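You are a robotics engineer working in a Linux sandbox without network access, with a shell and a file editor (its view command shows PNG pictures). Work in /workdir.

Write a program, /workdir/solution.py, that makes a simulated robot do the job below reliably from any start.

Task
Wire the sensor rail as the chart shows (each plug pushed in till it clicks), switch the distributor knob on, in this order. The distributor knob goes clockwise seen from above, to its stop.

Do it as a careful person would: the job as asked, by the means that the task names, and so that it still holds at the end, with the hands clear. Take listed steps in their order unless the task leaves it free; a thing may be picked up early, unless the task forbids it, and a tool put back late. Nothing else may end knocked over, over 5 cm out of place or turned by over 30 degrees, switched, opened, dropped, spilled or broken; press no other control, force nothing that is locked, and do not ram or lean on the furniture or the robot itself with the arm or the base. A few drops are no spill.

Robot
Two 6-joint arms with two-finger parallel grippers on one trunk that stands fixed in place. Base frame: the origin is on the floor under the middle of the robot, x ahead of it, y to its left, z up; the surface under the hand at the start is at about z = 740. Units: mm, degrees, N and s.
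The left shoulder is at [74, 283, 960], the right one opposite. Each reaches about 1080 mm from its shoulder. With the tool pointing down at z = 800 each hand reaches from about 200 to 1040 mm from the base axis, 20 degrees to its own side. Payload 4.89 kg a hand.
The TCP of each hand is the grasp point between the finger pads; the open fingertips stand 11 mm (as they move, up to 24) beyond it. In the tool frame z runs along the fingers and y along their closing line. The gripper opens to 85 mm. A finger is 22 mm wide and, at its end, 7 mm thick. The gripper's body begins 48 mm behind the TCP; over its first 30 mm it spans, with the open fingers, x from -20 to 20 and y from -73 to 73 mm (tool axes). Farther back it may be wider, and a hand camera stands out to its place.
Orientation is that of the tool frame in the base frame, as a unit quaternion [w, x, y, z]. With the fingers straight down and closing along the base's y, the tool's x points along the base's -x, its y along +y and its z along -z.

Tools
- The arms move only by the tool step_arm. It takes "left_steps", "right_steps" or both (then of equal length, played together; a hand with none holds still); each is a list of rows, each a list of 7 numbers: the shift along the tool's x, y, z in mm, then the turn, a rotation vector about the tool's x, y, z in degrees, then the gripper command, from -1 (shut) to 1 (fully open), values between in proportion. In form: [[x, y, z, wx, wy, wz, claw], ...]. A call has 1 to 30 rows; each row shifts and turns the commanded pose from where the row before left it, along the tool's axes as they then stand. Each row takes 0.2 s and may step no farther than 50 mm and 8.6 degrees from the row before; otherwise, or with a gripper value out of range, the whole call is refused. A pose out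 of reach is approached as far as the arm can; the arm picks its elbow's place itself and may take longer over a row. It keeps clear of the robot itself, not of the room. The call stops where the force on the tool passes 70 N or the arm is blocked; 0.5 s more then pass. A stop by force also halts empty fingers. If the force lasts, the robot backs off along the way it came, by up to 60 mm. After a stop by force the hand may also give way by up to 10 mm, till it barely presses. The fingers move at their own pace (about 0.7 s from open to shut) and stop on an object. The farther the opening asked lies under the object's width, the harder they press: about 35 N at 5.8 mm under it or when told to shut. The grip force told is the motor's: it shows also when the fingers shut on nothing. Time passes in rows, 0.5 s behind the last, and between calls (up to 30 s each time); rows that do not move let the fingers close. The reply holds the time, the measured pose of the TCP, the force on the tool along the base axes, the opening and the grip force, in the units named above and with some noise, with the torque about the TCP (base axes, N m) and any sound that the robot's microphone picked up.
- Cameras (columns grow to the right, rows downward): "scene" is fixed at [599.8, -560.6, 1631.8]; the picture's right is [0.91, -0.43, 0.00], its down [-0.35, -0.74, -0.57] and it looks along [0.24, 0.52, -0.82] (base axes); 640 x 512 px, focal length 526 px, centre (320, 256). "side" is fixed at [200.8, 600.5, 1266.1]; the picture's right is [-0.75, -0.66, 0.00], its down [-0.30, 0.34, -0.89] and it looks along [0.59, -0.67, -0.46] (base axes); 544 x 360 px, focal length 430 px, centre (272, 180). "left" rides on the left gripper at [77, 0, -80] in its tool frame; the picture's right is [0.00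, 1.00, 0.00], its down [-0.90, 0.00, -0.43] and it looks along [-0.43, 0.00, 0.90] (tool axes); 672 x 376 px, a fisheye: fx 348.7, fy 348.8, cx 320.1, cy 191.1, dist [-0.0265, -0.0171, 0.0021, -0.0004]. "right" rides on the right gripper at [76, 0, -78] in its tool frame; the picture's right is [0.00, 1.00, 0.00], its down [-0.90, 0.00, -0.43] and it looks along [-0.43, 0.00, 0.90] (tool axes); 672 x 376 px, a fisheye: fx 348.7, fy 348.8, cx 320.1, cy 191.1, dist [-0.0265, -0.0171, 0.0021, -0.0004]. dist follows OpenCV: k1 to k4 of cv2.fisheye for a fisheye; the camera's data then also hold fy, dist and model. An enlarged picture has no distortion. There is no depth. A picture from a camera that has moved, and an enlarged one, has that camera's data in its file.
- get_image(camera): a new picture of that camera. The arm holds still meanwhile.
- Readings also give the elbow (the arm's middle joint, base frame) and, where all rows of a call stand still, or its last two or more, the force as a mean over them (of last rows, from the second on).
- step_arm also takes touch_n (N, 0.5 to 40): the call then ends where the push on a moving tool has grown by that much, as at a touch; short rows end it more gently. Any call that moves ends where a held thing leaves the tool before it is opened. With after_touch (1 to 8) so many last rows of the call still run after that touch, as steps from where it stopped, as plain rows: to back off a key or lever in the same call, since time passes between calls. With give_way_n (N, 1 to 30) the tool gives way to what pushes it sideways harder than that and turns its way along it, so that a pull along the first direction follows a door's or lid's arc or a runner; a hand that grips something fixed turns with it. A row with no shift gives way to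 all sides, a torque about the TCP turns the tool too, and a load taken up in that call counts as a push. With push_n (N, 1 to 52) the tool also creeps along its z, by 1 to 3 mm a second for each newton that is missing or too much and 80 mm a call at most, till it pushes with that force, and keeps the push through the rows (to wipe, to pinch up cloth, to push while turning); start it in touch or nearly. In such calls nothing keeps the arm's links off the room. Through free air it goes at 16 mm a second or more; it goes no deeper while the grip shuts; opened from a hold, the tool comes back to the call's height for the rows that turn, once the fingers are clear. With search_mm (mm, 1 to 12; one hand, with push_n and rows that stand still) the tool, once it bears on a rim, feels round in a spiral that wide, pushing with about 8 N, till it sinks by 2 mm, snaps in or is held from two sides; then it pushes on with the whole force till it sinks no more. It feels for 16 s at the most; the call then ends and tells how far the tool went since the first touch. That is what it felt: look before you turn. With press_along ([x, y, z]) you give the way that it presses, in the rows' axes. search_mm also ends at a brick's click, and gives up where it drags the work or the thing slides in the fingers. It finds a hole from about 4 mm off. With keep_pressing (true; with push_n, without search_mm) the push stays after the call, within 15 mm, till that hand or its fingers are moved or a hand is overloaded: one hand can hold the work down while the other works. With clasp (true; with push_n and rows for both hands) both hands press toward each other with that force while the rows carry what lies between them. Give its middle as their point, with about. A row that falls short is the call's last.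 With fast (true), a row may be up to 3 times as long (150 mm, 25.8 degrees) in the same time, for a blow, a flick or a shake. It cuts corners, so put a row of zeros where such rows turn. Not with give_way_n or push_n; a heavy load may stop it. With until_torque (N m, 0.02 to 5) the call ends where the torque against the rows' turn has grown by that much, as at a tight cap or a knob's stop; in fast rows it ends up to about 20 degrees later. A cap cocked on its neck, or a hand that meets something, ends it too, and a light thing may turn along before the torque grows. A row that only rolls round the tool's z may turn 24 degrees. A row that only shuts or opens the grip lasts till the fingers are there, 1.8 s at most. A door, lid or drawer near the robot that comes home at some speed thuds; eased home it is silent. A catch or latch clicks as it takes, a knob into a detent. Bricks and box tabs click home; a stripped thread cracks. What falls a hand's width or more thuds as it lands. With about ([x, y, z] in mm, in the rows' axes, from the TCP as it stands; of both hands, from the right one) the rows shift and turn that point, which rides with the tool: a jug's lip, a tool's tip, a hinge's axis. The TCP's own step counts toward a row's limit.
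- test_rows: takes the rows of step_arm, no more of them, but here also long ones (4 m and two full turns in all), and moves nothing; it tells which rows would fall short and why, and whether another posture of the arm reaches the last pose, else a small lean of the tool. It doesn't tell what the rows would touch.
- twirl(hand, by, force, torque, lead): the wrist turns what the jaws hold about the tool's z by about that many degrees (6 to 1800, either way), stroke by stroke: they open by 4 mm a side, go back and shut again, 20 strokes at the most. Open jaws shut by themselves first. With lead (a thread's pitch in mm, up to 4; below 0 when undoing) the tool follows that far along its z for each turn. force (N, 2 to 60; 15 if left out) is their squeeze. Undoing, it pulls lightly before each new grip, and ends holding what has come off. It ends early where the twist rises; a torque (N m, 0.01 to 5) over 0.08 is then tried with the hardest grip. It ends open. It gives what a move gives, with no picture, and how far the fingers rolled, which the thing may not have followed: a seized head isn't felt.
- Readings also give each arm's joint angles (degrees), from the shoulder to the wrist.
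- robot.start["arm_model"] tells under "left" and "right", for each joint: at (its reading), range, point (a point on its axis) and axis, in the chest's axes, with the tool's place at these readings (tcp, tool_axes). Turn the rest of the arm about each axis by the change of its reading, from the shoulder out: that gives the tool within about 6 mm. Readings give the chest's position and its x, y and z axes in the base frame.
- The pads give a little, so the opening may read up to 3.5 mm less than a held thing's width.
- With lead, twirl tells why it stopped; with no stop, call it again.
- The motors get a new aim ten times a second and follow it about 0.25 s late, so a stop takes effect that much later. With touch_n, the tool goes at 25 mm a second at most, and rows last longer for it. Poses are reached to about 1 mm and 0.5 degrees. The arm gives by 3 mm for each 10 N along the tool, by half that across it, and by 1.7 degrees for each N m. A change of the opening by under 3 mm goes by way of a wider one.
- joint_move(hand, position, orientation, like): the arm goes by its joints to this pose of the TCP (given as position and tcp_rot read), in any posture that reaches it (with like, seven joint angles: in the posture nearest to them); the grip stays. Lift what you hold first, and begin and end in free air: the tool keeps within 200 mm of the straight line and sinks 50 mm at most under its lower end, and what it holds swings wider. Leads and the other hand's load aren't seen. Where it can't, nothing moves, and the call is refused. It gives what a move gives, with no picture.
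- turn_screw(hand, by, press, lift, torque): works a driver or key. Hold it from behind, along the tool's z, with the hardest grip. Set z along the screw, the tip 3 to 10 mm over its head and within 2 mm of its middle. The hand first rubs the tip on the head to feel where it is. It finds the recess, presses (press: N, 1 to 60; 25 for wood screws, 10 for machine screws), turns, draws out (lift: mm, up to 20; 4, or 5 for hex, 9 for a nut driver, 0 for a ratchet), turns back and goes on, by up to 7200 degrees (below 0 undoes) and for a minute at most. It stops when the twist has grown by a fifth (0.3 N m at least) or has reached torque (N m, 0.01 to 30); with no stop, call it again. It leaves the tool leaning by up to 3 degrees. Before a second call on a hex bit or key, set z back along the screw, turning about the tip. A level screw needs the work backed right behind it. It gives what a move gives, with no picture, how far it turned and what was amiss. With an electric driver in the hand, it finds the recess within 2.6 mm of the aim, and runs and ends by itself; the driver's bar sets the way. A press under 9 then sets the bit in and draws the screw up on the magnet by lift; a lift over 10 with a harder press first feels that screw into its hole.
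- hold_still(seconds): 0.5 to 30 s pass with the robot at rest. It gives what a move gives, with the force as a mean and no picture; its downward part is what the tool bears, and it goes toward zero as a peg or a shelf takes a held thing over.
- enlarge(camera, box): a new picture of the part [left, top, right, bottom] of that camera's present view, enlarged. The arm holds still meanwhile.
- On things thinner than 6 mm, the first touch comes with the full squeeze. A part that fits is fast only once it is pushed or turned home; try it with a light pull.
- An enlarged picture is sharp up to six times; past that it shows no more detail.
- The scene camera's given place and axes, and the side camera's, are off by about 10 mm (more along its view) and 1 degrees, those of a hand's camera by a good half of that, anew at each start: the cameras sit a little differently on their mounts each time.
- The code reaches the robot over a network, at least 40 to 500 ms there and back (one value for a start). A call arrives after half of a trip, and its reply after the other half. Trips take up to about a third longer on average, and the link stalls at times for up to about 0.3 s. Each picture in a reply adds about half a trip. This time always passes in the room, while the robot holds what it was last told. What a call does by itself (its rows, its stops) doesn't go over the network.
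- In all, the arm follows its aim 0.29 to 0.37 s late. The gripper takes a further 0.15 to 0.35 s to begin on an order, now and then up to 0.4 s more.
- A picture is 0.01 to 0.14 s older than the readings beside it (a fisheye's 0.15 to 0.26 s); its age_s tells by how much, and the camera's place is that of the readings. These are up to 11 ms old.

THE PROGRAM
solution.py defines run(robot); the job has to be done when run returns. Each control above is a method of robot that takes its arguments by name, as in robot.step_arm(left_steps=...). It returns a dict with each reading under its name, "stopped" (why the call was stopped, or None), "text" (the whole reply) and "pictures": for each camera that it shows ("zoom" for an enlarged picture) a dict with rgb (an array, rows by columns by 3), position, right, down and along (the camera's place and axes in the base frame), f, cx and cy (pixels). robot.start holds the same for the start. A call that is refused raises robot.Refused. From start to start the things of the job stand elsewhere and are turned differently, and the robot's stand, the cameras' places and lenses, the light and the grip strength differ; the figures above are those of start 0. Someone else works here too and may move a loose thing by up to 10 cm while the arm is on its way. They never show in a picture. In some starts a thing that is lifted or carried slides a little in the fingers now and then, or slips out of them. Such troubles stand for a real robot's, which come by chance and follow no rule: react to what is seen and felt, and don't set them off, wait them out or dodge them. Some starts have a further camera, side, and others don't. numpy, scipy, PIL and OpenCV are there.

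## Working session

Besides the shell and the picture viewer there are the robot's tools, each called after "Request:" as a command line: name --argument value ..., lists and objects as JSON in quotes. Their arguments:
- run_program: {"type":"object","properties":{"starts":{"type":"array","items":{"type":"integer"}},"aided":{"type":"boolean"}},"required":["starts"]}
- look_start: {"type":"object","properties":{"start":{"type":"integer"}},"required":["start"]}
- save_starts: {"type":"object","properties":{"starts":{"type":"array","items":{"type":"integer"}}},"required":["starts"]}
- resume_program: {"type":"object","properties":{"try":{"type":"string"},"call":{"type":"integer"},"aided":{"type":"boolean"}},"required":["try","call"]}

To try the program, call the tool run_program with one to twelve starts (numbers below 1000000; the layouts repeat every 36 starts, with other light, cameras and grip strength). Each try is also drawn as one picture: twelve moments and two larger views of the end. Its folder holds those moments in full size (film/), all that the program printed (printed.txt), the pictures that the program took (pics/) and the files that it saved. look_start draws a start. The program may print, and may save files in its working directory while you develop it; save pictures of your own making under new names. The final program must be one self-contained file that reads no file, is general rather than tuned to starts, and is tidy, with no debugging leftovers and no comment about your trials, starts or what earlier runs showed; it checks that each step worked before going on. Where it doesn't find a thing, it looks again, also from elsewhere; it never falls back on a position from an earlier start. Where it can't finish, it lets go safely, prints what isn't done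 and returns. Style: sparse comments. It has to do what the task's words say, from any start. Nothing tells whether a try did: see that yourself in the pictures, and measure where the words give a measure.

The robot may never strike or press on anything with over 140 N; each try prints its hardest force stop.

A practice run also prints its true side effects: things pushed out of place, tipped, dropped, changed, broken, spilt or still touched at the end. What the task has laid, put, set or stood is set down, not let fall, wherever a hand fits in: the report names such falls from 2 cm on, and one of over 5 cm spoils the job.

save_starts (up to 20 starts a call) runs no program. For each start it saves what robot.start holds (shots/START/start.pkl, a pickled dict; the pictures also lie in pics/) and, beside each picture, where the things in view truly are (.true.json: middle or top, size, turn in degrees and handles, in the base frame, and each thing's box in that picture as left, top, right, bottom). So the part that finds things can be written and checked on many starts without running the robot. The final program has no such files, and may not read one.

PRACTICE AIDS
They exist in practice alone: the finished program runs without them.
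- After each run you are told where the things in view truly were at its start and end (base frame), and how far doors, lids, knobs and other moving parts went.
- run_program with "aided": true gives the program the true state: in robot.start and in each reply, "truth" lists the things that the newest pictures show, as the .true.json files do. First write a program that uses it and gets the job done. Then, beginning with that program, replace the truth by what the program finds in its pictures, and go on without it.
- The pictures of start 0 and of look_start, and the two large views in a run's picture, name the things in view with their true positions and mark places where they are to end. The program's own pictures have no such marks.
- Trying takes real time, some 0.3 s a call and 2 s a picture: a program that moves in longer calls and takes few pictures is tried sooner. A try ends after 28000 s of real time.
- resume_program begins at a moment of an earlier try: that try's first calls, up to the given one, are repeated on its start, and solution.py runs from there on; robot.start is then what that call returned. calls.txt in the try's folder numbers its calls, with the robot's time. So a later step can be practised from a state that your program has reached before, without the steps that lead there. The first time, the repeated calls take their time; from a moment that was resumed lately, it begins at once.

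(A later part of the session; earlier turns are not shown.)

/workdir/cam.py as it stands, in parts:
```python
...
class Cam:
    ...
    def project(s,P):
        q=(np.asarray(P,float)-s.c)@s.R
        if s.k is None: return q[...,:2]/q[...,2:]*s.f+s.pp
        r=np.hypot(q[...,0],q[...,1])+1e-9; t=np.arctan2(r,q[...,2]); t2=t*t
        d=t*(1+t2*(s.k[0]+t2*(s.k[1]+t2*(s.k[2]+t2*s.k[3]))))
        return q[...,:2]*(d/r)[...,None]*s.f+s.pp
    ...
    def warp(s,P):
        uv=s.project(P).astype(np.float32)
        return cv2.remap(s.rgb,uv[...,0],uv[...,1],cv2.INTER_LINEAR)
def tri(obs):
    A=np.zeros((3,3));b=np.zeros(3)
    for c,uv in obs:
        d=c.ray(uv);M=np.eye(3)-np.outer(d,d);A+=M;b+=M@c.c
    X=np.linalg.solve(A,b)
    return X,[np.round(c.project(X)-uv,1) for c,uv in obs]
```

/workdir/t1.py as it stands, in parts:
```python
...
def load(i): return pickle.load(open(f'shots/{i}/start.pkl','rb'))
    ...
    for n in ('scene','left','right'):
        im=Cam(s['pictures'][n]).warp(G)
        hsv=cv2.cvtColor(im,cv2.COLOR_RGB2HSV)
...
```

```bash
cd /workdir; cat > t2.py <<'E'
import pickle,numpy as np,cv2
from cam import *
from scipy.optimize import least_squares
from scipy.spatial.transform import Rotation as Rot
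log=pickle.load(open('runs/004_start0/log.pkl','rb'))
ys=np.arange(270,-380,-0.4);zs=np.arange(815,755,-0.4)
Z,Y=np.meshgrid(zs,ys,indexing='ij'); G=np.stack([np.full_like(Y,851),Y,Z],-1)
ims=[Cam(p).warp(G)[:,:,::-1] for s,p,r in log]
cv2.imwrite('v/a.png',np.vstack([ims[i] for i in (0,1,2,4,5,7,8,10,11,16,17,18)]))
E
python3 t2.py
```

```text
(no output)
```

View /workdir/v/a.png

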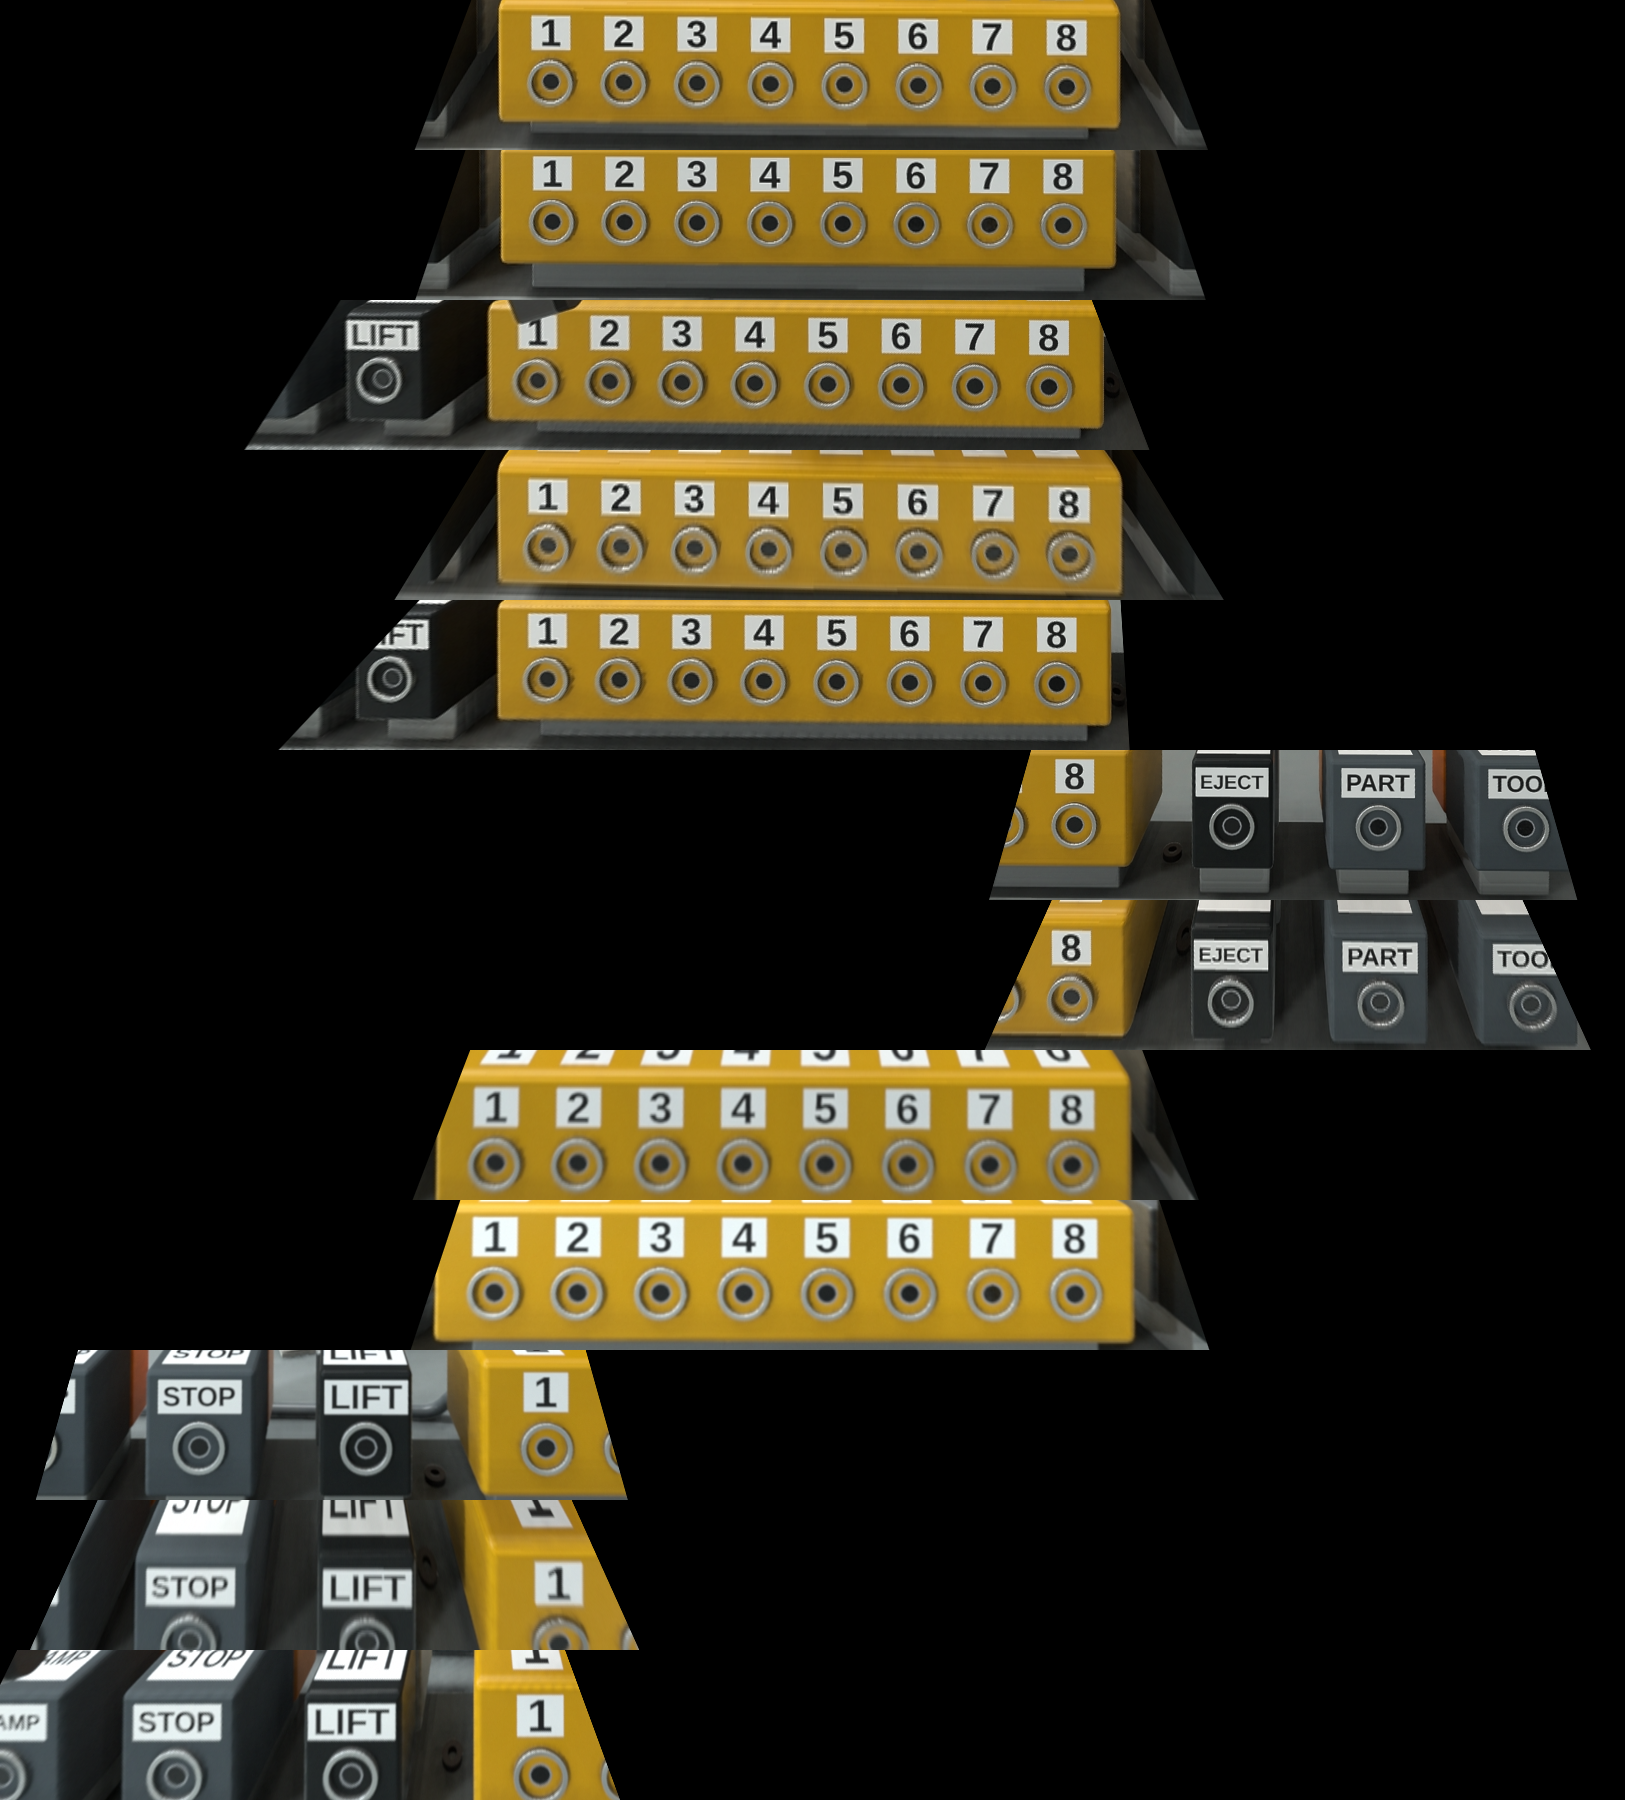

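```bash
cd /workdir; cat > t2.py <<'E'
import pickle,numpy as np,cv2,copy
from cam import *
from scipy.optimize import least_squares
from scipy.spatial.transform import Rotation as Rot
log=pickle.load(open('runs/004_start0/log.pkl','rb'))
ys=np.arange(120,-220,-0.25);zs=np.arange(830,745,-0.25)
Z,Y=np.meshgrid(zs,ys,indexing='ij'); G=np.stack([np.full_like(Y,851),Y,Z],-1)
obs={'left':[],'right':[]}
for i in list(range(7))+list(range(10,16)):
    s,p,r=log[i]; c=Cam(p); im=c.warp(G).astype(np.float32)
    g=im[...,0]
    k=lambda r:(np.hypot(*np.mgrid[-30:31,-30:31])<r/0.25).astype(np.float32)
    a=k(3);b=k(5.5)-k(4); sc=cv2.filter2D(g,-1,b/b.sum()-a/a.sum())
    yel=cv2.filter2D(im[...,0]-im[...,2],-1,b/b.sum()); sc=sc*(yel>40)
    pts=[]
    for j in range(8):
        v,u=np.unravel_index(sc.argmax(),sc.shape); val=sc[v,u]
        w=g[v-18:v+19,u-18:u+19]; lo=np.percentile(w,10); hi=np.percentile(w,75); wt=np.clip((0.3*lo+0.7*hi-w)/(0.5*(hi-lo)),0,1)*(np.hypot(*np.mgrid[-18:19,-18:19])<18)
        dv,du=(np.mgrid[-18:19,-18:19]*wt).sum((1,2))/wt.sum()
        pts.append([851,ys[0]-0.25*(u+du),zs[0]-0.25*(v+dv),val]); sc[:,max(0,u-70):u+70]=0
    pts=np.array(sorted(pts,key=lambda q:-q[1])); print(i,s,p['f'],p['age_s'],pts[:,1].round(1),pts[:,2].round(1),pts[:,3].min())
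    obs[s].append((c,c.project(pts[:,:3])))
for s in obs:
  for free in (0,1):
    def res(x):
        out=[]
        P=np.array([x[6],x[7],x[8]])+np.outer(np.arange(8)-3.5,[np.sin(x[9]),-np.cos(x[9]),0])*x[10]
        for c,uv in obs[s]:
            d=copy.copy(c); d.c=c.c+c.R@x[:3]; d.R=c.R@Rot.from_rotvec(x[3:6]).as_matrix(); d.f=c.f*(1+free*x[11])
            out.append(((d.project(P)-uv)/c.f*np.linalg.norm(P-c.c,axis=1)[:,None]).ravel())
        return np.concatenate(out)
    f=least_squares(res,[0,0,0,0,0,0,851,-53,782,0,30,0],x_scale=[1,1,1,.01,.01,.01,1,1,1,.01,.1,.01])
    x=f.x; print(s,free,x[:3].round(2),np.degrees(x[3:6]).round(2),x[6:9].round(2),np.degrees(x[9]).round(2),x[10:].round(3),f.fun.std().round(3),f.fun.reshape(-1,8,2).mean(1).round(2).tolist())
E
python3 t2.py
```

```text
0 right 671.5 0.198 [  49.8   20.6   -8.7  -38.1  -67.6  -97.1 -126.8 -156.5] [782.5 782.3 781.9 781.6 781.4 781.  780.7 780.4] 115.11730194091797Traceback (most recent call last):
  File "/workdir/t2.py", line 18, in <module>
    w=g[v-18:v+19,u-18:u+19]; lo=np.percentile(w,10); hi=np.percentile(w,75); wt=np.clip((0.3*lo+0.7*hi-w)/(0.5*(hi-lo)),0,1)*(np.hypot(*np.mgrid[-18:19,-18:19])<18)
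                                 ~~~~~~~~~~~~~^^^^^^
    return _quantile_unchecked(
        a, q, axis, out, overwrite_input, method, keepdims, weights)
    return _ureduce(a,
                    func=_quantile_ureduce_func,
    ...<5 lines>...
                    overwrite_input=overwrite_input,
                    method=method)
    r = func(a, **kwargs)
    result = _quantile(arr,
                       quantiles=q,
    ...<2 lines>...
                       out=out,
                       weights=wgt)
    slices_having_nans = np.isnan(arr[-1, ...])
                                  ~~~^^^^^^^^^
IndexError: index -1 is out of bounds for axis 0 with size 0
```

```bash
cd /workdir; sed -i 's/sc=sc\*(yel>40)/sc=sc*(yel>40)*(cv2.erode((g>0).astype(np.uint8),np.ones((61,61)),borderValue=0))/' t2.py; python3 t2.py 2>&1 | tail -22
```

```text
0 right 671.5 0.198 [  49.8   20.6   -8.7  -38.1  -67.6  -97.1 -126.8 -156.5] [782.5 782.3 781.9 781.6 781.4 781.  780.7 780.4] 115.11730194091797
1 right 493.5 0.184 [  49.2   20.3   -8.7  -37.8  -66.9  -96.2 -125.6 -155. ] [786.5 786.3 786.1 785.9 785.7 785.5 785.3 785. ] 117.94537353515625
2 right 562.5 0.206 [  55.1   26.2   -2.7  -31.8  -61.   -90.4 -119.8 -149.4] [783.  782.6 782.2 781.8 781.5 781.1 780.7 780.4] 101.1576156616211
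3 right 562.5 0.203 [  45.2   15.6  -14.1  -43.9  -73.9 -104.  -134.3 -164.6] [780.6 780.3 779.9 779.7 779.4 779.1 778.7 778.5] 115.21261596679688
4 right 493.5 0.201 [  50.9   21.7   -7.7  -37.3  -67.1  -97.1 -127.3 -157.6] [777.  776.5 775.9 775.5 775.  774.4 773.9 773.4] 91.62169647216797
5 right 562.5 0.209 [  51.2   22.4   -6.4  -35.5  -64.6  -93.8 -123.1 -152.5] [783.5 783.3 782.9 782.7 782.4 782.1 781.9 781.6] 110.14877319335938
6 right 562.5 0.198 [  48.2   19.   -10.4  -39.8  -69.3  -98.9 -128.7 -158.5] [783.5 783.3 783.1 782.9 782.7 782.4 782.2 782. ] 103.94658660888672
10 left 671.5 0.231 [  72.    39.     6.   -27.   -59.9  -92.8 -125.8 -158.6] [770.1 769.9 769.7 769.6 769.5 769.3 769.2 769.1] 105.53184509277344
11 left 493.5 0.225 [  72.4   39.1    5.9  -27.4  -60.6  -93.7 -126.8 -159.9] [778.2 778.1 778.  777.9 777.8 777.7 777.6 777.5] 131.76678466796875
12 left 562.5 0.24 [  86.3   51.4   16.7  -18.1  -52.8  -87.5 -122.1 -156.7] [766.2 766.4 766.4 766.6 766.7 766.8 766.9 767.1] 92.81659698486328
13 left 562.5 0.213 [  66.    32.8   -0.5  -33.6  -66.8  -99.9 -133.  -166. ] [774.9 774.6 774.2 774.  773.7 773.4 773.  772.8] 99.4855728149414
14 left 493.5 0.225 [  79.5   44.4    9.3  -25.8  -60.9  -95.9 -131.  -166.1] [758.1 757.8 757.5 757.3 757.1 756.7 756.5 756.3] 71.0025634765625
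15 left 562.5 0.209 [  80.5   46.6   12.7  -21.1  -54.8  -88.5 -122.  -155.5] [774.1 774.2 774.2 774.3 774.3 774.3 774.3 774.4] 103.93712615966797
left 0 [-3.52 -1.33  8.14] [-0.57 -0.5  -0.06] [840.11 -50.26 785.12] -0.13 [29.982  0.   ] 0.078 [[-0.05, -0.09], [-0.09, -0.02], [0.06, 0.06], [0.04, 0.06], [0.04, 0.04], [-0.01, -0.04]]
left 1 [-3.52 -1.33  8.09] [-0.56 -0.5  -0.07] [840.07 -50.26 785.13] -0.13 [ 3.0028e+01 -1.0000e-03] 0.077 [[-0.04, -0.09], [-0.09, -0.02], [0.06, 0.06], [0.04, 0.06], [0.04, 0.03], [-0.02, -0.04]]
right 0 [ -0.13  -4.47 -16.7 ] [ 0.2   0.39 -0.29] [840.   -50.75 785.78] -0.14 [30.114  0.   ] 0.104 [[0.03, -0.05], [0.11, -0.14], [0.09, 0.03], [0.04, 0.12], [-0.04, 0.07], [-0.06, -0.15], [-0.17, 0.12]]
right 1 [ -0.15  -4.45 -16.8 ] [ 0.21  0.39 -0.29] [839.78 -50.76 785.92] -0.14 [ 3.0412e+01 -1.1000e-02] 0.096 [[0.03, -0.04], [0.11, -0.08], [0.08, 0.01], [0.05, 0.09], [-0.04, 0.04], [-0.08, -0.14], [-0.14, 0.12]]
```

```bash
cd /workdir; cat > t3.py <<'E'
import pickle,numpy as np,cv2,copy
from cam import *
from scipy.spatial.transform import Rotation as Rot
log=pickle.load(open('runs/004_start0/log.pkl','rb'))
D={'left':([-3.52,-1.33,8.14],[-.57,-.5,-.06]),'right':([-.13,-4.47,-16.7],[.2,.39,-.29])}
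def cal(s,p):
    c=Cam(p); t,r=D[s]; c.c=c.c+c.R@t; c.R=c.R@Rot.from_rotvec(r,degrees=True).as_matrix(); return c
O=np.array([840.05,-50.5,785.3]); RR=Rot.from_euler('z',-0.135,degrees=True).as_matrix()
def grid(im,x0,dx,y0,dy,step=10):
    for v in range(-400,400,step):
        u=(v-x0)/dx
        if 0<=u<im.shape[1]: cv2.line(im,(int(round(u)),0),(int(round(u)),8),(0,0,255)); cv2.putText(im,str(v),(int(u)-10,20),0,.35,(0,0,255))
        u=(v-y0)/dy
        if 0<=u<im.shape[0]: cv2.line(im,(0,int(round(u))),(8,int(round(u))),(0,0,255)); cv2.putText(im,str(v),(10,int(u)+4),0,.35,(0,0,255))
    return im
if __name__=='__main__':
    for i in (2,7,8,9,16,17,18):
        s,p,r=log[i]; c=cal(s,p)
        for y in (-290,-230,-170,-105,105,170,230,290):
            a=np.arange(-14,14.01,.1); Z,Y=np.meshgrid(a,a,indexing='ij'); G=O+np.stack([0*Y,Y+y,Z],-1)@RR.T
            g=c.warp(G).astype(np.float32).mean(-1)
            if g[80:200,80:200].min()==0: continue
            rr=np.hypot(*np.mgrid[-50:51,-50:51])*.1
            k=np.exp(-((rr-3.5)/.35)**2); k=k/k.sum()-(rr<2.8)/(rr<2.8).sum()
            sc=cv2.filter2D(g,-1,k)[100:181,100:181]; v,u=np.unravel_index(sc.argmax(),sc.shape)
            print(i,s,y,round(y+a[u+100],1),round(a[v+100],1),sc.max().round())
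    l=pickle.load(open('runs/003_start0/log.pkl','rb')); C=[cal('right',list(r['pictures'].values())[0]) for r in l]
    out=[]
    for c,z in ((cal(*log[4][:2]),25),(cal(*log[14][:2]),25),(C[7],25),(C[7],47)):
        X,Y=np.meshgrid(np.arange(70,-30,-.25),np.arange(200,-50,-.25),indexing='ij')
        out.append(grid(np.ascontiguousarray(c.warp(O+np.stack([X,Y,0*X+z],-1)@RR.T)[:,:,::-1]),200,-.25,70,-.25))
    c=C[10]; d=np.array([np.cos(np.radians(-17)),np.sin(np.radians(-17)),0]); 
    X,Y=np.meshgrid(np.arange(-20,20,.1),np.arange(-50,50,.1),indexing='ij')
    out.append(grid(np.ascontiguousarray(c.warp(np.array([704,-57,747.5])+Y[...,None]*d+X[...,None]*np.array([d[1],-d[0],0]))[:,:,::-1]),-50,.1,-20,.1,5))
    X,Y=np.meshgrid(np.arange(-40,60,.25),np.arange(200,-50,-.25),indexing='ij')
    out.append(grid(np.ascontiguousarray(cal(*log[11][:2]).warp(O+np.stack([0*X+36,Y,X],-1)[::-1]@RR.T)[:,:,::-1]),200,-.25,60,-.25))
    cv2.imwrite('v/a.png',np.vstack([np.hstack(out[i:i+2]) for i in (0,2,4)]))
    def o(i,x,y): return (C[i+(i>2)],np.array([x-672*(i%3),y-376*(i//3)],float))
    for n,ob in dict(lab1=[o(6,410,955),o(5,1952,575),o(0,371,287)],lab8=[o(6,88,951),o(5,1689,579)],led=[o(6,260,992),o(5,1863,611),o(1,954,342)],mark=[o(6,373,1019),o(7,997,1020),o(5,1936,625)]).items():
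        X,e=tri(ob); print(n,((X-O)@RR).round(1),e)
E
python3 t3.py
```

```text
2 right -105 -105.7 0.5 77.0
2 right 105 105.0 0.4 60.0
2 right 170 170.4 0.3 44.0
7 right -290 -290.2 0.9 81.0
7 right -230 -230.1 0.9 84.0
7 right -170 -170.0 0.9 77.0
7 right -105 -104.9 0.9 76.0
8 right -290 -289.8 1.6 53.0
8 right -230 -230.0 1.5 58.0
8 right -170 -170.2 1.4 60.0
8 right -105 -105.3 1.3 60.0
9 right -290 -290.2 1.2 68.0
9 right -230 -230.2 1.2 67.0
9 right -170 -170.2 1.1 64.0
9 right -105 -105.2 1.1 60.0
16 left 105 105.2 -0.3 75.0
16 left 170 170.3 -0.3 76.0
16 left 230 230.5 -0.3 73.0
17 left 105 105.4 -0.4 60.0
17 left 170 170.5 -0.5 48.0
17 left 230 230.6 -0.5 47.0
18 left 105 105.4 -0.3 82.0
18 left 170 170.5 -0.4 67.0
18 left 230 230.5 -0.4 62.0
18 left 290 290.5 -0.4 48.0
lab1 [ 11.  103.3  33.3] [array([2.2, 0. ]), array([0.4, 1.8]), array([-1.4, -1.4])]
lab8 [  12.2 -106.1   31.5] [array([-0. ,  0.4]), array([ 0. , -0.5])]
led [36.3 15.2 33.2] [array([ 0.3, -0.3]), array([-0.3, -0.1]), array([-0. ,  0.3])]
mark [41.8 81.  51.7] [array([ 0.7, -0.3]), array([-0.6, -0.2]), array([-0.1,  0.4])]
```

View /workdir/v/a.png

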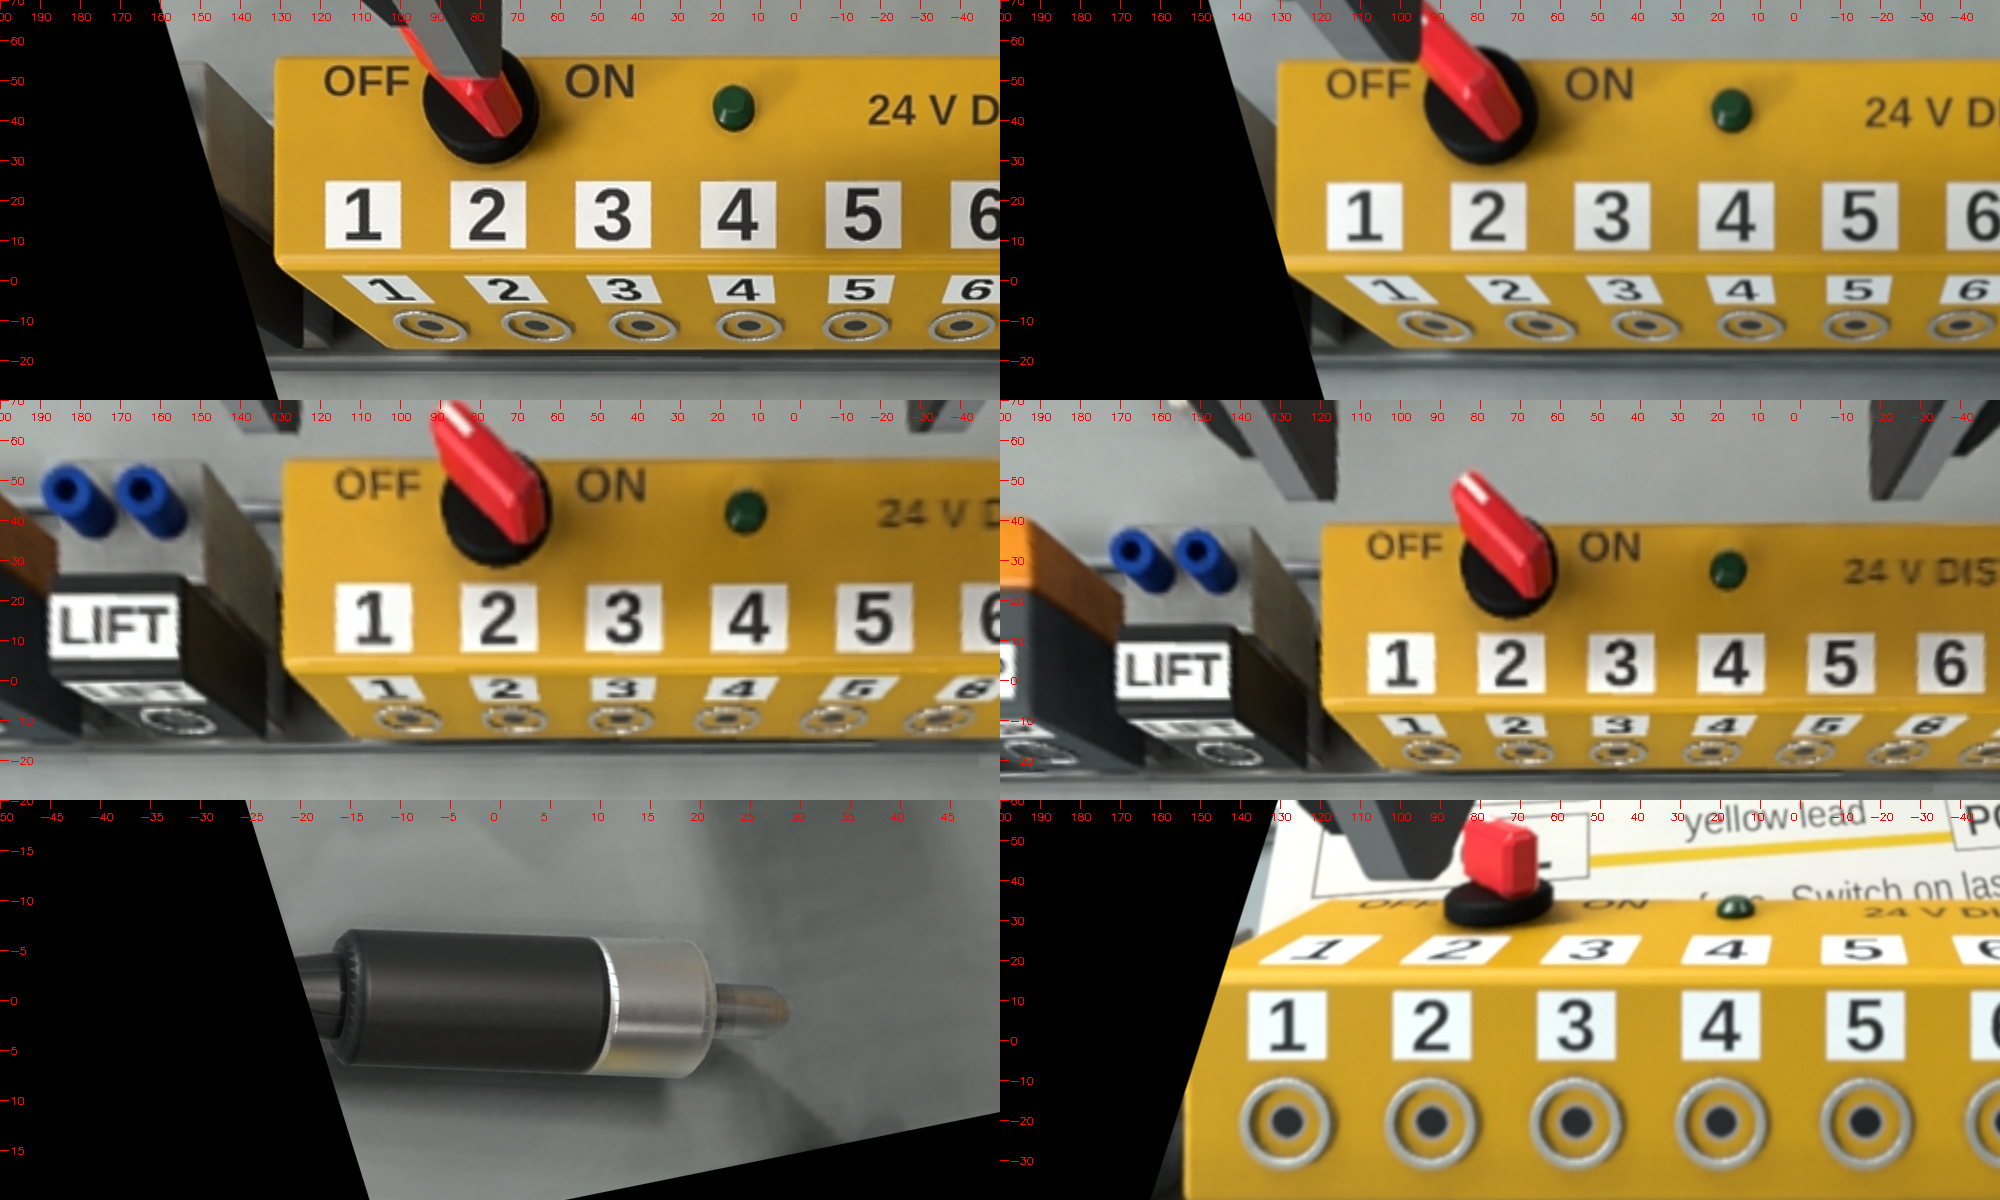

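```bash
cd /workdir; cat > lib1.py <<'E'
import numpy as np, cv2, pickle
from scipy.spatial.transform import Rotation as Rot
def quat2R(q): return Rot.from_quat([q[1],q[2],q[3],q[0]]).as_matrix()
DOWN=np.diag([-1.,1.,-1.])
def tool_R(yaw=0,pitch=0,roll=0):
    return Rot.from_euler('ZYX',[yaw,-pitch,roll],degrees=True).as_matrix()@DOWN
def claw(mm): return float(np.clip(mm/42.5-1,-1,1))
LOG=[]
class Arm:
    def __init__(s,robot,side):
        s.robot,s.side=robot,side; s.read(robot.start); s.p,s.R=s.mp.copy(),s.mR.copy(); s.claw=1.
    def read(s,r):
        s.r=r; s.mp=np.array(r[s.side+'_position']); s.mR=quat2R(r[s.side+'_tcp_rot'])
    def rows(s,p,R,step=40,turn=8):
        rv=Rot.from_matrix(s.R.T@R).as_rotvec()
        n=max(1,int(np.ceil(max(np.linalg.norm(p-s.p)/step,np.degrees(np.linalg.norm(rv))/turn))))
        out=[];Rc=s.R.copy();dR=Rot.from_rotvec(rv/n).as_matrix()
        for i in range(n):
            out.append([*map(float,Rc.T@(p-s.p)/n),*map(float,np.degrees(rv/n)),s.claw]);Rc=Rc@dR
        return out
    def say(s,tag):
        r=s.r
        extra=[l for l in r['text'].split('\n') if not l.startswith(('left','right','chest','clock'))]
        print(s.side,tag,s.p.round(1),'->',s.mp,'F',r[s.side+'_ft_force'],'T',r[s.side+'_wrist_torque'],'open',r[s.side+'_opening'],r[s.side+'_gripper_force'],r['stopped'],r['clock'],extra)
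    def go(s,p,R=None,open=None,step=40,still=0,**kw):
        p=np.array(p,float); R=s.R if R is None else R
        if open is not None: s.claw=claw(open)
        rows=s.rows(p,R,step)+[[0,0,0,0,0,0,s.claw]]*still
        for i in range(0,len(rows),30):
            r=s.robot.step_arm(**{s.side+'_steps':rows[i:i+30]},**kw)
            if r['stopped']: break
        s.read(r); s.p,s.R=p,R
        s.say('go')
        if r['stopped'] or np.linalg.norm(s.p-s.mp)>5: s.p,s.R=s.mp.copy(),s.mR.copy()
        return r
    def snap(s,tag,box=None,cam=None):
        cam=cam or s.side
        r=s.robot.enlarge(camera=cam,box=box) if box else s.robot.get_image(camera=cam)
        LOG.append((tag,cam,list(r['pictures'].values())[0],s.r,r.get('truth')))
        pickle.dump(LOG,open('log.pkl','wb'))
E
cat lib1.py cam.py > solution.py; cat >> solution.py <<'E'
O=np.array([840.1,-50.3,785.1]); RR=Rot.from_euler('z',-0.135,degrees=True).as_matrix()
def zoom_at(robot,name,P,half):
    u,v=Cam(robot.start['pictures'][name]).project(P); return [int(u-half),int(v-half),int(u+half),int(v+half)]
def run(robot):
    R=Arm(robot,'right'); L=Arm(robot,'left')
    R.go([420,-480,1100],tool_R())
    L.go([640,250,850],tool_R(),open=28)
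    L.go([640,250,780]); L.go([640,250,755],step=1,touch_n=4,still=2)
    L.go([640,250,800],tool_R(0,0),still=2); L.snap('g',zoom_at(robot,'scene',L.mp+[0,0,60],80),'scene'); L.snap('g',zoom_at(robot,'side',L.mp+[0,0,60],90),'side')
    L.go([640,250,800],tool_R(0,15))
    L.go([640,250,780]); L.go([640,250,755],step=1,touch_n=4,still=2)
    L.go([640,250,850])
    for (c,yaw,sy) in (((701,141),16,230),((718,84),2,105)):
        if sy==105:
            L.go([650,100,950],tool_R(0,0),still=2); L.snap('survey')
            r=robot.get_image(camera='left'); T=[t for t in r['truth'] if t['name']=='yellow plug']
            t=min(T,key=lambda t:np.hypot(t['centre'][0]-c[0],t['centre'][1]-c[1])); print(t); c=t['centre'][:2]
            lead=min([t for t in r['truth'] if t['name']=='yellow lead'],key=lambda t:min(np.hypot(q[0]-c[0],q[1]-c[1]) for q in t['corners'])); q=min(lead['corners'],key=lambda q:np.hypot(q[0]-c[0],q[1]-c[1]))
            yaw=np.degrees(np.arctan2(c[1]-q[1],c[0]-q[0])); print(yaw)
        d=np.array([np.cos(np.radians(yaw)),np.sin(np.radians(yaw)),0]); G=np.array([*c,747.])-5*d
        Rt=tool_R(yaw,15); p=G-Rt[:,2]*19.5
        L.go(p+[0,0,45],Rt,open=28,still=2); L.snap('pre'); L.snap('prez',[240,100,400,260])
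        L.go(p+[0,0,15]); L.go(p,step=1.5,touch_n=5,still=1); L.snap('down',[245,180,395,330])
        L.go(L.p,open=0); L.snap('held',[245,180,395,330])
        tip=L.mR.T@(G+32*d-L.mp); ax=L.mR.T@d; print('tip',tip,ax)
        L.go(L.p+[0,0,40],step=15,still=1); L.snap('lift',[245,180,395,330])
        Rt=tool_R(-0.135,15); S=O+RR@[0,sy,0]
        L.go(S-[12,0,0]-Rt@tip,Rt,step=20,still=2)
        for k in range(3):
            e=S-[12,0,0]-(L.mp+L.mR@tip); print('err',e)
            if np.linalg.norm(e[1:])<.5: break
            L.go(L.p+e*.7,still=1)
        L.snap('front',[245,200,395,350]); L.snap('front')
        L.snap('g',zoom_at(robot,'scene',S,40),'scene'); L.snap('g',zoom_at(robot,'side',S,40),'side')
        L.go(L.p+[9,0,0],step=3,still=1)
        for k in range(16):
            r=L.go(L.p+[1.5,0,0],still=2); print('   tip',(L.mp+L.mR@tip-S).round(1))
            if r['left_ft_force'][0]<-35 or r['stopped']: break
        L.snap('in',[245,200,395,350])
        for k in range(10):
            r=L.go(L.p-[1.5,0,0],still=2); print('   tip',(L.mp+L.mR@tip-S).round(1))
            if r['left_ft_force'][0]>0: break
        L.go(L.p,open=22); L.go(L.p+[-10,0,60],step=15,still=1); L.snap('after'); L.snap('after',None,'scene')
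    L.go([650,100,950],tool_R(0,0),still=2); L.snap('survey')
E
```

```text
(no output)
```

Request:
run_program --starts '[0]' --aided true

```text
start 0: the program ran to its end; ended at 146 s after 107 calls; force stops 0; side effects: none; picture: runs/005_start0/film.png
truly, at the start (base frame, mm): yellow lead middle [594.0, 86.0, 743.0]; yellow plug middle [701.0, 141.0, 747.0], turned -74.0 degrees; yellow plug middle [718.0, 84.0, 747.0], turned 92.0 degrees; yellow lead middle [645.0, -193.0, 744.0]; yellow plug middle [720.0, -102.0, 747.0], turned 125.0 degrees; yellow plug middle [765.0, -150.0, 747.0], turned 120.0 degrees; black lead middle [594.0, -36.0, 745.0]; black plug middle [704.0, 6.0, 747.0], turned -64.0 degrees; black plug middle [704.0, -57.0, 748.0], turned 107.0 degrees; black lead middle [649.0, -347.0, 743.0]; black plug middle [763.0, -306.0, 747.0], turned 74.0 degrees; black plug middle [769.0, -368.0, 747.0], turned -67.0 degrees; yellow lead middle [691.0, 352.0, 743.0]; yellow plug middle [804.0, 307.0, 747.0], turned 32.0 degrees; yellow plug middle [767.0, 257.0, 747.0], turned -109.0 degrees; yellow lead middle [554.0, -163.0, 743.0]
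truly, at the end (base frame, mm): yellow lead middle [709.0, 118.0, 763.0]; yellow plug middle [823.0, 180.0, 785.0], turned -41.0 degrees; yellow plug middle [823.0, 55.0, 785.0], turned 84.0 degrees; yellow lead middle [645.0, -193.0, 744.0]; yellow plug middle [720.0, -102.0, 747.0], turned 125.0 degrees; yellow plug middle [765.0, -150.0, 747.0], turned 120.0 degrees; black lead middle [594.0, -36.0, 745.0]; black plug middle [704.0, 6.0, 747.0], turned -64.0 degrees; black plug middle [704.0, -57.0, 748.0], turned 107.0 degrees; black lead middle [649.0, -347.0, 743.0]; black plug middle [763.0, -306.0, 747.0], turned 74.0 degrees; black plug middle [769.0, -368.0, 747.0], turned -67.0 degrees; yellow lead middle [691.0, 352.0, 743.0]; yellow plug middle [804.0, 307.0, 747.0], turned 32.0 degrees; yellow plug middle [767.0, 257.0, 747.0], turned -109.0 degrees; yellow lead middle [554.0, -163.0, 743.0]
.8, -0.6, 1.3] T [-0.04, 0.16, -0.04] open 13.9 35.6 None 116.5 []
   tip [ 8.9 -0.9  0.2]
left go [822.4  55.1 803.8] -> [817.3  55.1 804.9] F [-15.1, -1.3, 2.1] T [-0.04, 0.2, 0.01] open 13.9 35.2 None 118.0 []
   tip [ 8.9 -0.9  0.1]
left go [818.8  55.1 804.9] -> [817.3  55.  805. ] F [-18.7, 0.8, 1.9] T [-0.03, 0.28, 0.01] open 13.9 35.3 None 119.5 []
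   tip [ 8.9 -0.9  0.2]
left go [820.3  55.1 804.9] -> [817.4  55.  805. ] F [-22.0, 0.7, 2.5] T [-0.02, 0.28, 0.03] open 13.9 35.1 None 121.0 []
   tip [ 9.  -0.9  0.2]
left go [821.8  55.1 804.9] -> [817.5  54.9 805.1] F [-26.7, 2.2, 3.6] T [0.03, 0.37, 0.04] open 13.2 34.7 None 122.5 []
   tip [ 9.  -1.   0.1]
left go [823.3  55.1 804.9] -> [817.6  54.8 805.2] F [-31.9, 0.9, 2.7] T [0.02, 0.47, 0.07] open 13.7 34.6 None 124.0 []
   tip [ 9. -1.  0.]
left go [819.1  54.8 805.2] -> [818.2  54.7 805. ] F [-35.0, 2.2, 1.9] T [0.03, 0.51, 0.09] open 13.7 35.4 None 125.5 []
   tip [ 9.5 -1.2 -0.3]
left go [817.6  54.8 805.2] -> [818.2  54.7 804.9] F [-33.2, 2.8, 3.8] T [0.02, 0.48, 0.04] open 13.7 34.5 None 127.5 []
   tip [ 9.5 -1.1 -0.3]
left go [816.1  54.8 805.2] -> [818.1  54.8 804.8] F [-27.1, 0.0, 2.6] T [-0.02, 0.43, 0.03] open 13.7 34.8 None 129.0 []
   tip [ 9.5 -1.2 -0.2]
left go [814.6  54.8 805.2] -> [818.   54.8 804.7] F [-23.0, -0.5, 1.5] T [-0.02, 0.39, 0.01] open 13.7 35.0 None 130.8 []
   tip [ 9.5 -1.1 -0.3]
left go [813.1  54.8 805.2] -> [818.   54.9 804.7] F [-15.9, -3.6, 0.2] T [-0.05, 0.32, -0.04] open 13.7 34.8 None 132.3 []
   tip [ 9.5 -1.1 -0.2]
left go [811.6  54.8 805.2] -> [817.9  54.9 804.6] F [-11.6, -2.8, -0.7] T [-0.06, 0.27, -0.09] open 13.7 35.1 None 133.8 []
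   tip [ 9.5 -1.1 -0.2]
left go [816.4  54.9 804.6] -> [817.8  54.9 804.5] F [-7.3, -2.4, -1.7] T [-0.01, 0.28, -0.1] open 13.7 35.2 None 135.4 []
   tip [ 9.5 -1.1 -0.2]
left go [814.9  54.9 804.6] -> [817.8  54.9 804.5] F [-4.6, -3.6, -1.8] T [-0.08, 0.18, -0.06] open 13.7 34.9 None 136.9 []
   tip [ 9.5 -1.2 -0.1]
left go [813.4  54.9 804.6] -> [817.2  55.3 804.3] F [2.0, -5.0, -3.7] T [-0.12, 0.1, -0.14] open 13.7 34.9 None 138.4 []
   tip [ 9.  -0.8 -0.1]
left go [813.4  54.9 804.6] -> [817.3  55.3 804.4] F [-0.2, -1.3, -0.4] T [0.02, -0.04, 0.01] open 22.5 0.1 None 140.3 []
left go [803.4  54.9 864.6] -> [806.   55.5 864.9] F [0.0, -0.3, -1.0] T [0.01, -0.01, -0.01] open 22.5 0.1 None 142.4 []
left go [650. 100. 950.] -> [650.9  99.8 948.4] F [-0.2, -0.1, -0.4] T [-0.01, 0.02, 0.01] open 22.5 0.0 None 145.6 []
```

```bash
cd /workdir; cat runs/$(ls runs | tail -1)/printed.txt | cut -c1-230 | head -75
```

```text
right go [ 420. -480. 1100.] -> [ 418.6 -478.5 1100.9] F [-0.4, 0.0, -0.1] T [0.02, 0.0, -0.02] open 85.3 0.0 None 2.4 []
left go [640. 250. 850.] -> [640.9 248.8 850.8] F [-0.3, 0.2, 0.0] T [-0.01, -0.04, 0.0] open 28.5 0.0 None 4.9 []
left go [640. 250. 780.] -> [640.8 247.5 780. ] F [1.2, 0.7, 0.1] T [0.01, -0.02, 0.01] open 28.5 0.1 None 6.2 []
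left go [640. 250. 755.] -> [640.4 249.2 763.5] F [0.1, -0.2, 0.2] T [0.05, 0.02, -0.04] open 28.5 0.2 stopped in row 18 (left hand): the force on the tool changed by as much as was asked; the commanded pose now lies on the row's 
left go [640. 250. 800.] -> [638.3 251.5 801.2] F [-0.7, 0.2, 0.2] T [0.0, 0.0, 0.02] open 28.5 0.2 None 12.1 []
left go [640. 250. 800.] -> [638.9 250.7 800.3] F [0.7, 0.6, 1.0] T [0.02, -0.03, 0.02] open 28.5 0.2 None 14.3 []
left go [640. 250. 780.] -> [639.2 250.6 780.7] F [-0.2, -0.1, 0.2] T [0.0, -0.02, 0.01] open 28.5 0.0 None 15.4 []
left go [640. 250. 755.] -> [639.4 251.2 765.8] F [1.1, -0.2, 0.3] T [0.01, 0.01, 0.03] open 28.5 0.1 stopped in row 17 (left hand): the force on the tool changed by as much as was asked; the commanded pose now lies on the row's l
left go [640. 250. 850.] -> [640.1 250.8 849.1] F [-0.2, -0.2, 0.3] T [-0.05, -0.03, 0.0] open 28.5 0.0 None 21.1 []
left go [691.3 138.2 810.8] -> [690.9 139.  808.8] F [0.2, -0.2, -0.8] T [-0.02, 0.01, 0.02] open 28.5 0.0 None 23.2 []
left go [691.3 138.2 780.8] -> [690.7 138.2 779.4] F [-0.2, -0.2, -0.4] T [0.02, -0.01, 0.0] open 28.5 0.0 None 25.1 []
left go [691.3 138.2 765.8] -> [690.8 138.2 766.2] F [0.1, 0.5, -0.9] T [0.01, -0.03, 0.02] open 28.5 0.0 None 28.3 []
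left go [691.3 138.2 765.8] -> [690.9 138.1 766.4] F [0.1, -0.4, 0.6] T [-0.02, 0.0, 0.01] open 13.6 34.7 None 30.3 []
tip [-31.28583888   0.25786619  28.3610072 ] [-0.96661216  0.00616907  0.25616962]
left go [691.3 138.2 805.8] -> [691.4 137.9 805.8] F [-0.2, -0.4, 0.3] T [0.0, 0.01, 0.02] open 13.6 34.9 None 32.4 []
left go [791.1 179.5 804.4] -> [791.3 178.7 804.3] F [0.0, 0.4, 0.1] T [0.01, 0.03, -0.01] open 13.6 34.9 None 35.3 []
err [-0.11922434  0.94939957  0.29042817]
left go [791.  180.2 804.6] -> [790.9 179.7 804.3] F [-0.3, 0.2, -0.5] T [-0.01, 0.03, 0.02] open 13.6 34.5 None 36.6 []
err [ 0.28094346 -0.11990217  0.29044982]
left go [800.  180.2 804.6] -> [799.6 179.5 804.4] F [-0.8, -0.2, -1.1] T [0.01, -0.03, -0.01] open 13.6 35.1 None 40.0 []
left go [801.5 180.2 804.6] -> [800.8 180.  804.1] F [0.1, 0.5, 0.1] T [0.04, 0.01, 0.01] open 13.6 35.3 None 41.5 []
   tip [-2.4  0.4 -0.5]
left go [803.  180.2 804.6] -> [803.1 179.8 803.3] F [0.1, 0.3, -1.6] T [0.02, 0.02, -0.01] open 13.6 34.8 None 43.0 []
   tip [-0.1  0.2 -1.3]
left go [804.5 180.2 804.6] -> [803.7 179.7 803.3] F [-1.1, 1.0, -0.6] T [0.06, 0.06, 0.05] open 13.6 34.8 None 44.5 []
   tip [ 0.5  0.2 -1.3]
left go [806.  180.2 804.6] -> [805.2 179.7 803.4] F [-3.4, 1.3, -1.2] T [0.07, 0.08, 0.07] open 13.6 34.8 None 46.0 []
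   tip [ 2.   0.1 -1.2]
left go [807.5 180.2 804.6] -> [806.1 179.8 803.8] F [-4.1, 0.8, -1.1] T [0.02, 0.12, 0.05] open 13.6 34.6 None 47.6 []
   tip [ 2.8  0.2 -0.9]
left go [809.  180.2 804.6] -> [806.8 179.9 803.4] F [-5.8, 1.5, -0.2] T [0.02, 0.07, 0.03] open 13.6 35.2 None 49.1 []
   tip [ 3.6  0.3 -1.3]
left go [810.5 180.2 804.6] -> [807.5 179.8 803.4] F [-9.6, 2.6, 1.1] T [0.06, 0.14, 0.1] open 13.6 34.9 None 50.6 []
   tip [ 4.2  0.2 -1.3]
left go [812.  180.2 804.6] -> [808.1 180.  803.6] F [-11.0, 0.3, 1.9] T [0.02, 0.12, 0.05] open 13.6 35.0 None 52.2 []
   tip [ 4.8  0.3 -1.2]
left go [813.5 180.2 804.6] -> [810.  179.7 803.5] F [-9.2, 0.7, 1.4] T [0.0, 0.09, 0.07] open 13.6 35.3 None 53.7 []
   tip [ 6.7  0.1 -1.2]
left go [815.  180.2 804.6] -> [812.1 179.8 803.5] F [-8.8, 1.2, 2.3] T [0.01, 0.09, 0.02] open 13.6 34.6 None 55.1 ['heard: snap']
   tip [ 8.8  0.2 -1.2]
left go [816.5 180.2 804.6] -> [812.4 179.6 803.6] F [-13.9, 3.8, 1.4] T [0.08, 0.23, 0.11] open 13.6 35.0 None 56.6 []
   tip [ 9.1  0.2 -1.2]
left go [818.  180.2 804.6] -> [812.5 179.7 803.8] F [-17.8, 3.7, 3.2] T [0.09, 0.31, 0.09] open 13.6 34.9 None 58.1 []
   tip [ 9.1  0.2 -1.2]
left go [814.  179.7 803.8] -> [812.6 179.7 804.1] F [-21.4, 2.2, 3.6] T [0.06, 0.42, 0.08] open 13.6 34.3 None 59.6 []
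   tip [ 9.1  0.1 -1.1]
left go [815.5 179.7 803.8] -> [812.6 179.7 804.1] F [-25.1, 3.6, 4.1] T [0.06, 0.43, 0.1] open 13.6 34.8 None 61.1 []
   tip [ 9.   0.2 -1.2]
left go [817.  179.7 803.8] -> [812.9 179.8 804.2] F [-28.5, 2.8, 4.0] T [0.09, 0.52, 0.12] open 13.6 34.8 None 62.6 []
   tip [ 9.3  0.3 -1.2]
left go [818.5 179.7 803.8] -> [814.4 179.6 804.1] F [-30.9, 5.2, 5.5] T [0.13, 0.54, 0.12] open 13.6 34.8 None 64.1 []
   tip [10.7  0.1 -1.4]
left go [817.  179.7 803.8] -> [814.4 179.7 804. ] F [-25.0, 4.4, 5.1] T [0.09, 0.44, 0.07] open 13.6 35.0 None 66.1 []
   tip [10.8  0.2 -1.3]
left go [815.5 179.7 803.8] -> [814.3 179.6 804. ] F [-20.8, 4.4, 3.0] T [0.08, 0.43, 0.12] open 13.6 34.8 None 67.5 []
   tip [10.8  0.1 -1.2]
left go [814.  179.7 803.8] -> [814.2 179.7 803.9] F [-18.0, 2.9, 3.6] T [0.03, 0.38, 0.04] open 13.6 34.9 None 69.0 []
   tip [10.7  0.2 -1.2]
left go [812.5 179.7 803.8] -> [814.2 179.6 803.8] F [-14.3, 4.5, 2.1] T [0.07, 0.27, 0.11] open 13.6 34.3 None 70.6 []
   tip [10.8  0.1 -1.2]
left go [811.  179.7 803.8] -> [814.  179.7 803.7] F [-7.9, 1.2, 1.2] T [0.05, 0.22, 0.04] open 13.6 35.0 None 72.1 []
   tip [10.7  0.1 -1.1]
left go [809.5 179.7 803.8] -> [814.  179.7 803.7] F [0.1, 0.6, -0.1] T [0.01, 0.05, 0.0] open 13.6 35.1 None 73.7 []
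   tip [10.9  0.1 -0.8]
left go [809.5 179.7 803.8] -> [814.  179.7 803.7] F [0.6, 0.6, 0.6] T [-0.02, -0.02, 0.04] open 21.9 0.0 None 75.2 []
left go [799.5 179.7 863.8] -> [802.7 179.4 863.4] F [-1.0, -0.4, 0.0] T [-0.01, 0.0, 0.0] open 22.4 0.0 None 77.4 []
left go [650. 100. 950.] -> [650.5 101.1 947.7] F [0.8, -0.2, 0.0] T [-0.01, 0.02, 0.0] open 22.2 0.0 None 80.6 []
{'name': 'yellow plug', 'centre': [791.0, 94.0, 747.0], 'size': [14.0, 14.0, 54.0], 'yaw': 78.0, 'tilt': 90, 'foot_top_z': [739.0, 755.0]}
-14.036243467926479
left go [781.3  96.4 810.8] -> [784.6  96.5 809.9] F [0.6, 0.2, 0.1] T [0.0, -0.04, 0.0] open 28.1 0.1 None 83.8 []
left go [781.3  96.4 780.8] -> [785.7  95.7 780.6] F [-0.8, -0.1, 0.0] T [0.0, 0.01, 0.02] open 28.1 0.0 None 85.8 []
left go [781.3  96.4 765.8] -> [786.1  96.1 765.9] F [0.4, 0.2, -1.0] T [0.0, -0.02, -0.01] open 28.1 0.0 None 88.8 []
left go [781.3  96.4 765.8] -> [786.2  96.2 766.3] F [-0.1, -0.3, 1.0] T [-0.03, 0.02, -0.01] open 13.9 34.9 None 90.8 []
tip [-25.75295926  -1.05225393  27.30058643] [-9.62550911e-01 -4.98584716e-04  2.71100526e-01]
left go [781.3  96.4 805.8] -> [786.   97.3 806. ] F [0.2, -0.2, -0.1] T [-0.04, 0.02, -0.01] open 13.9 35.4 None 92.9 []
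```

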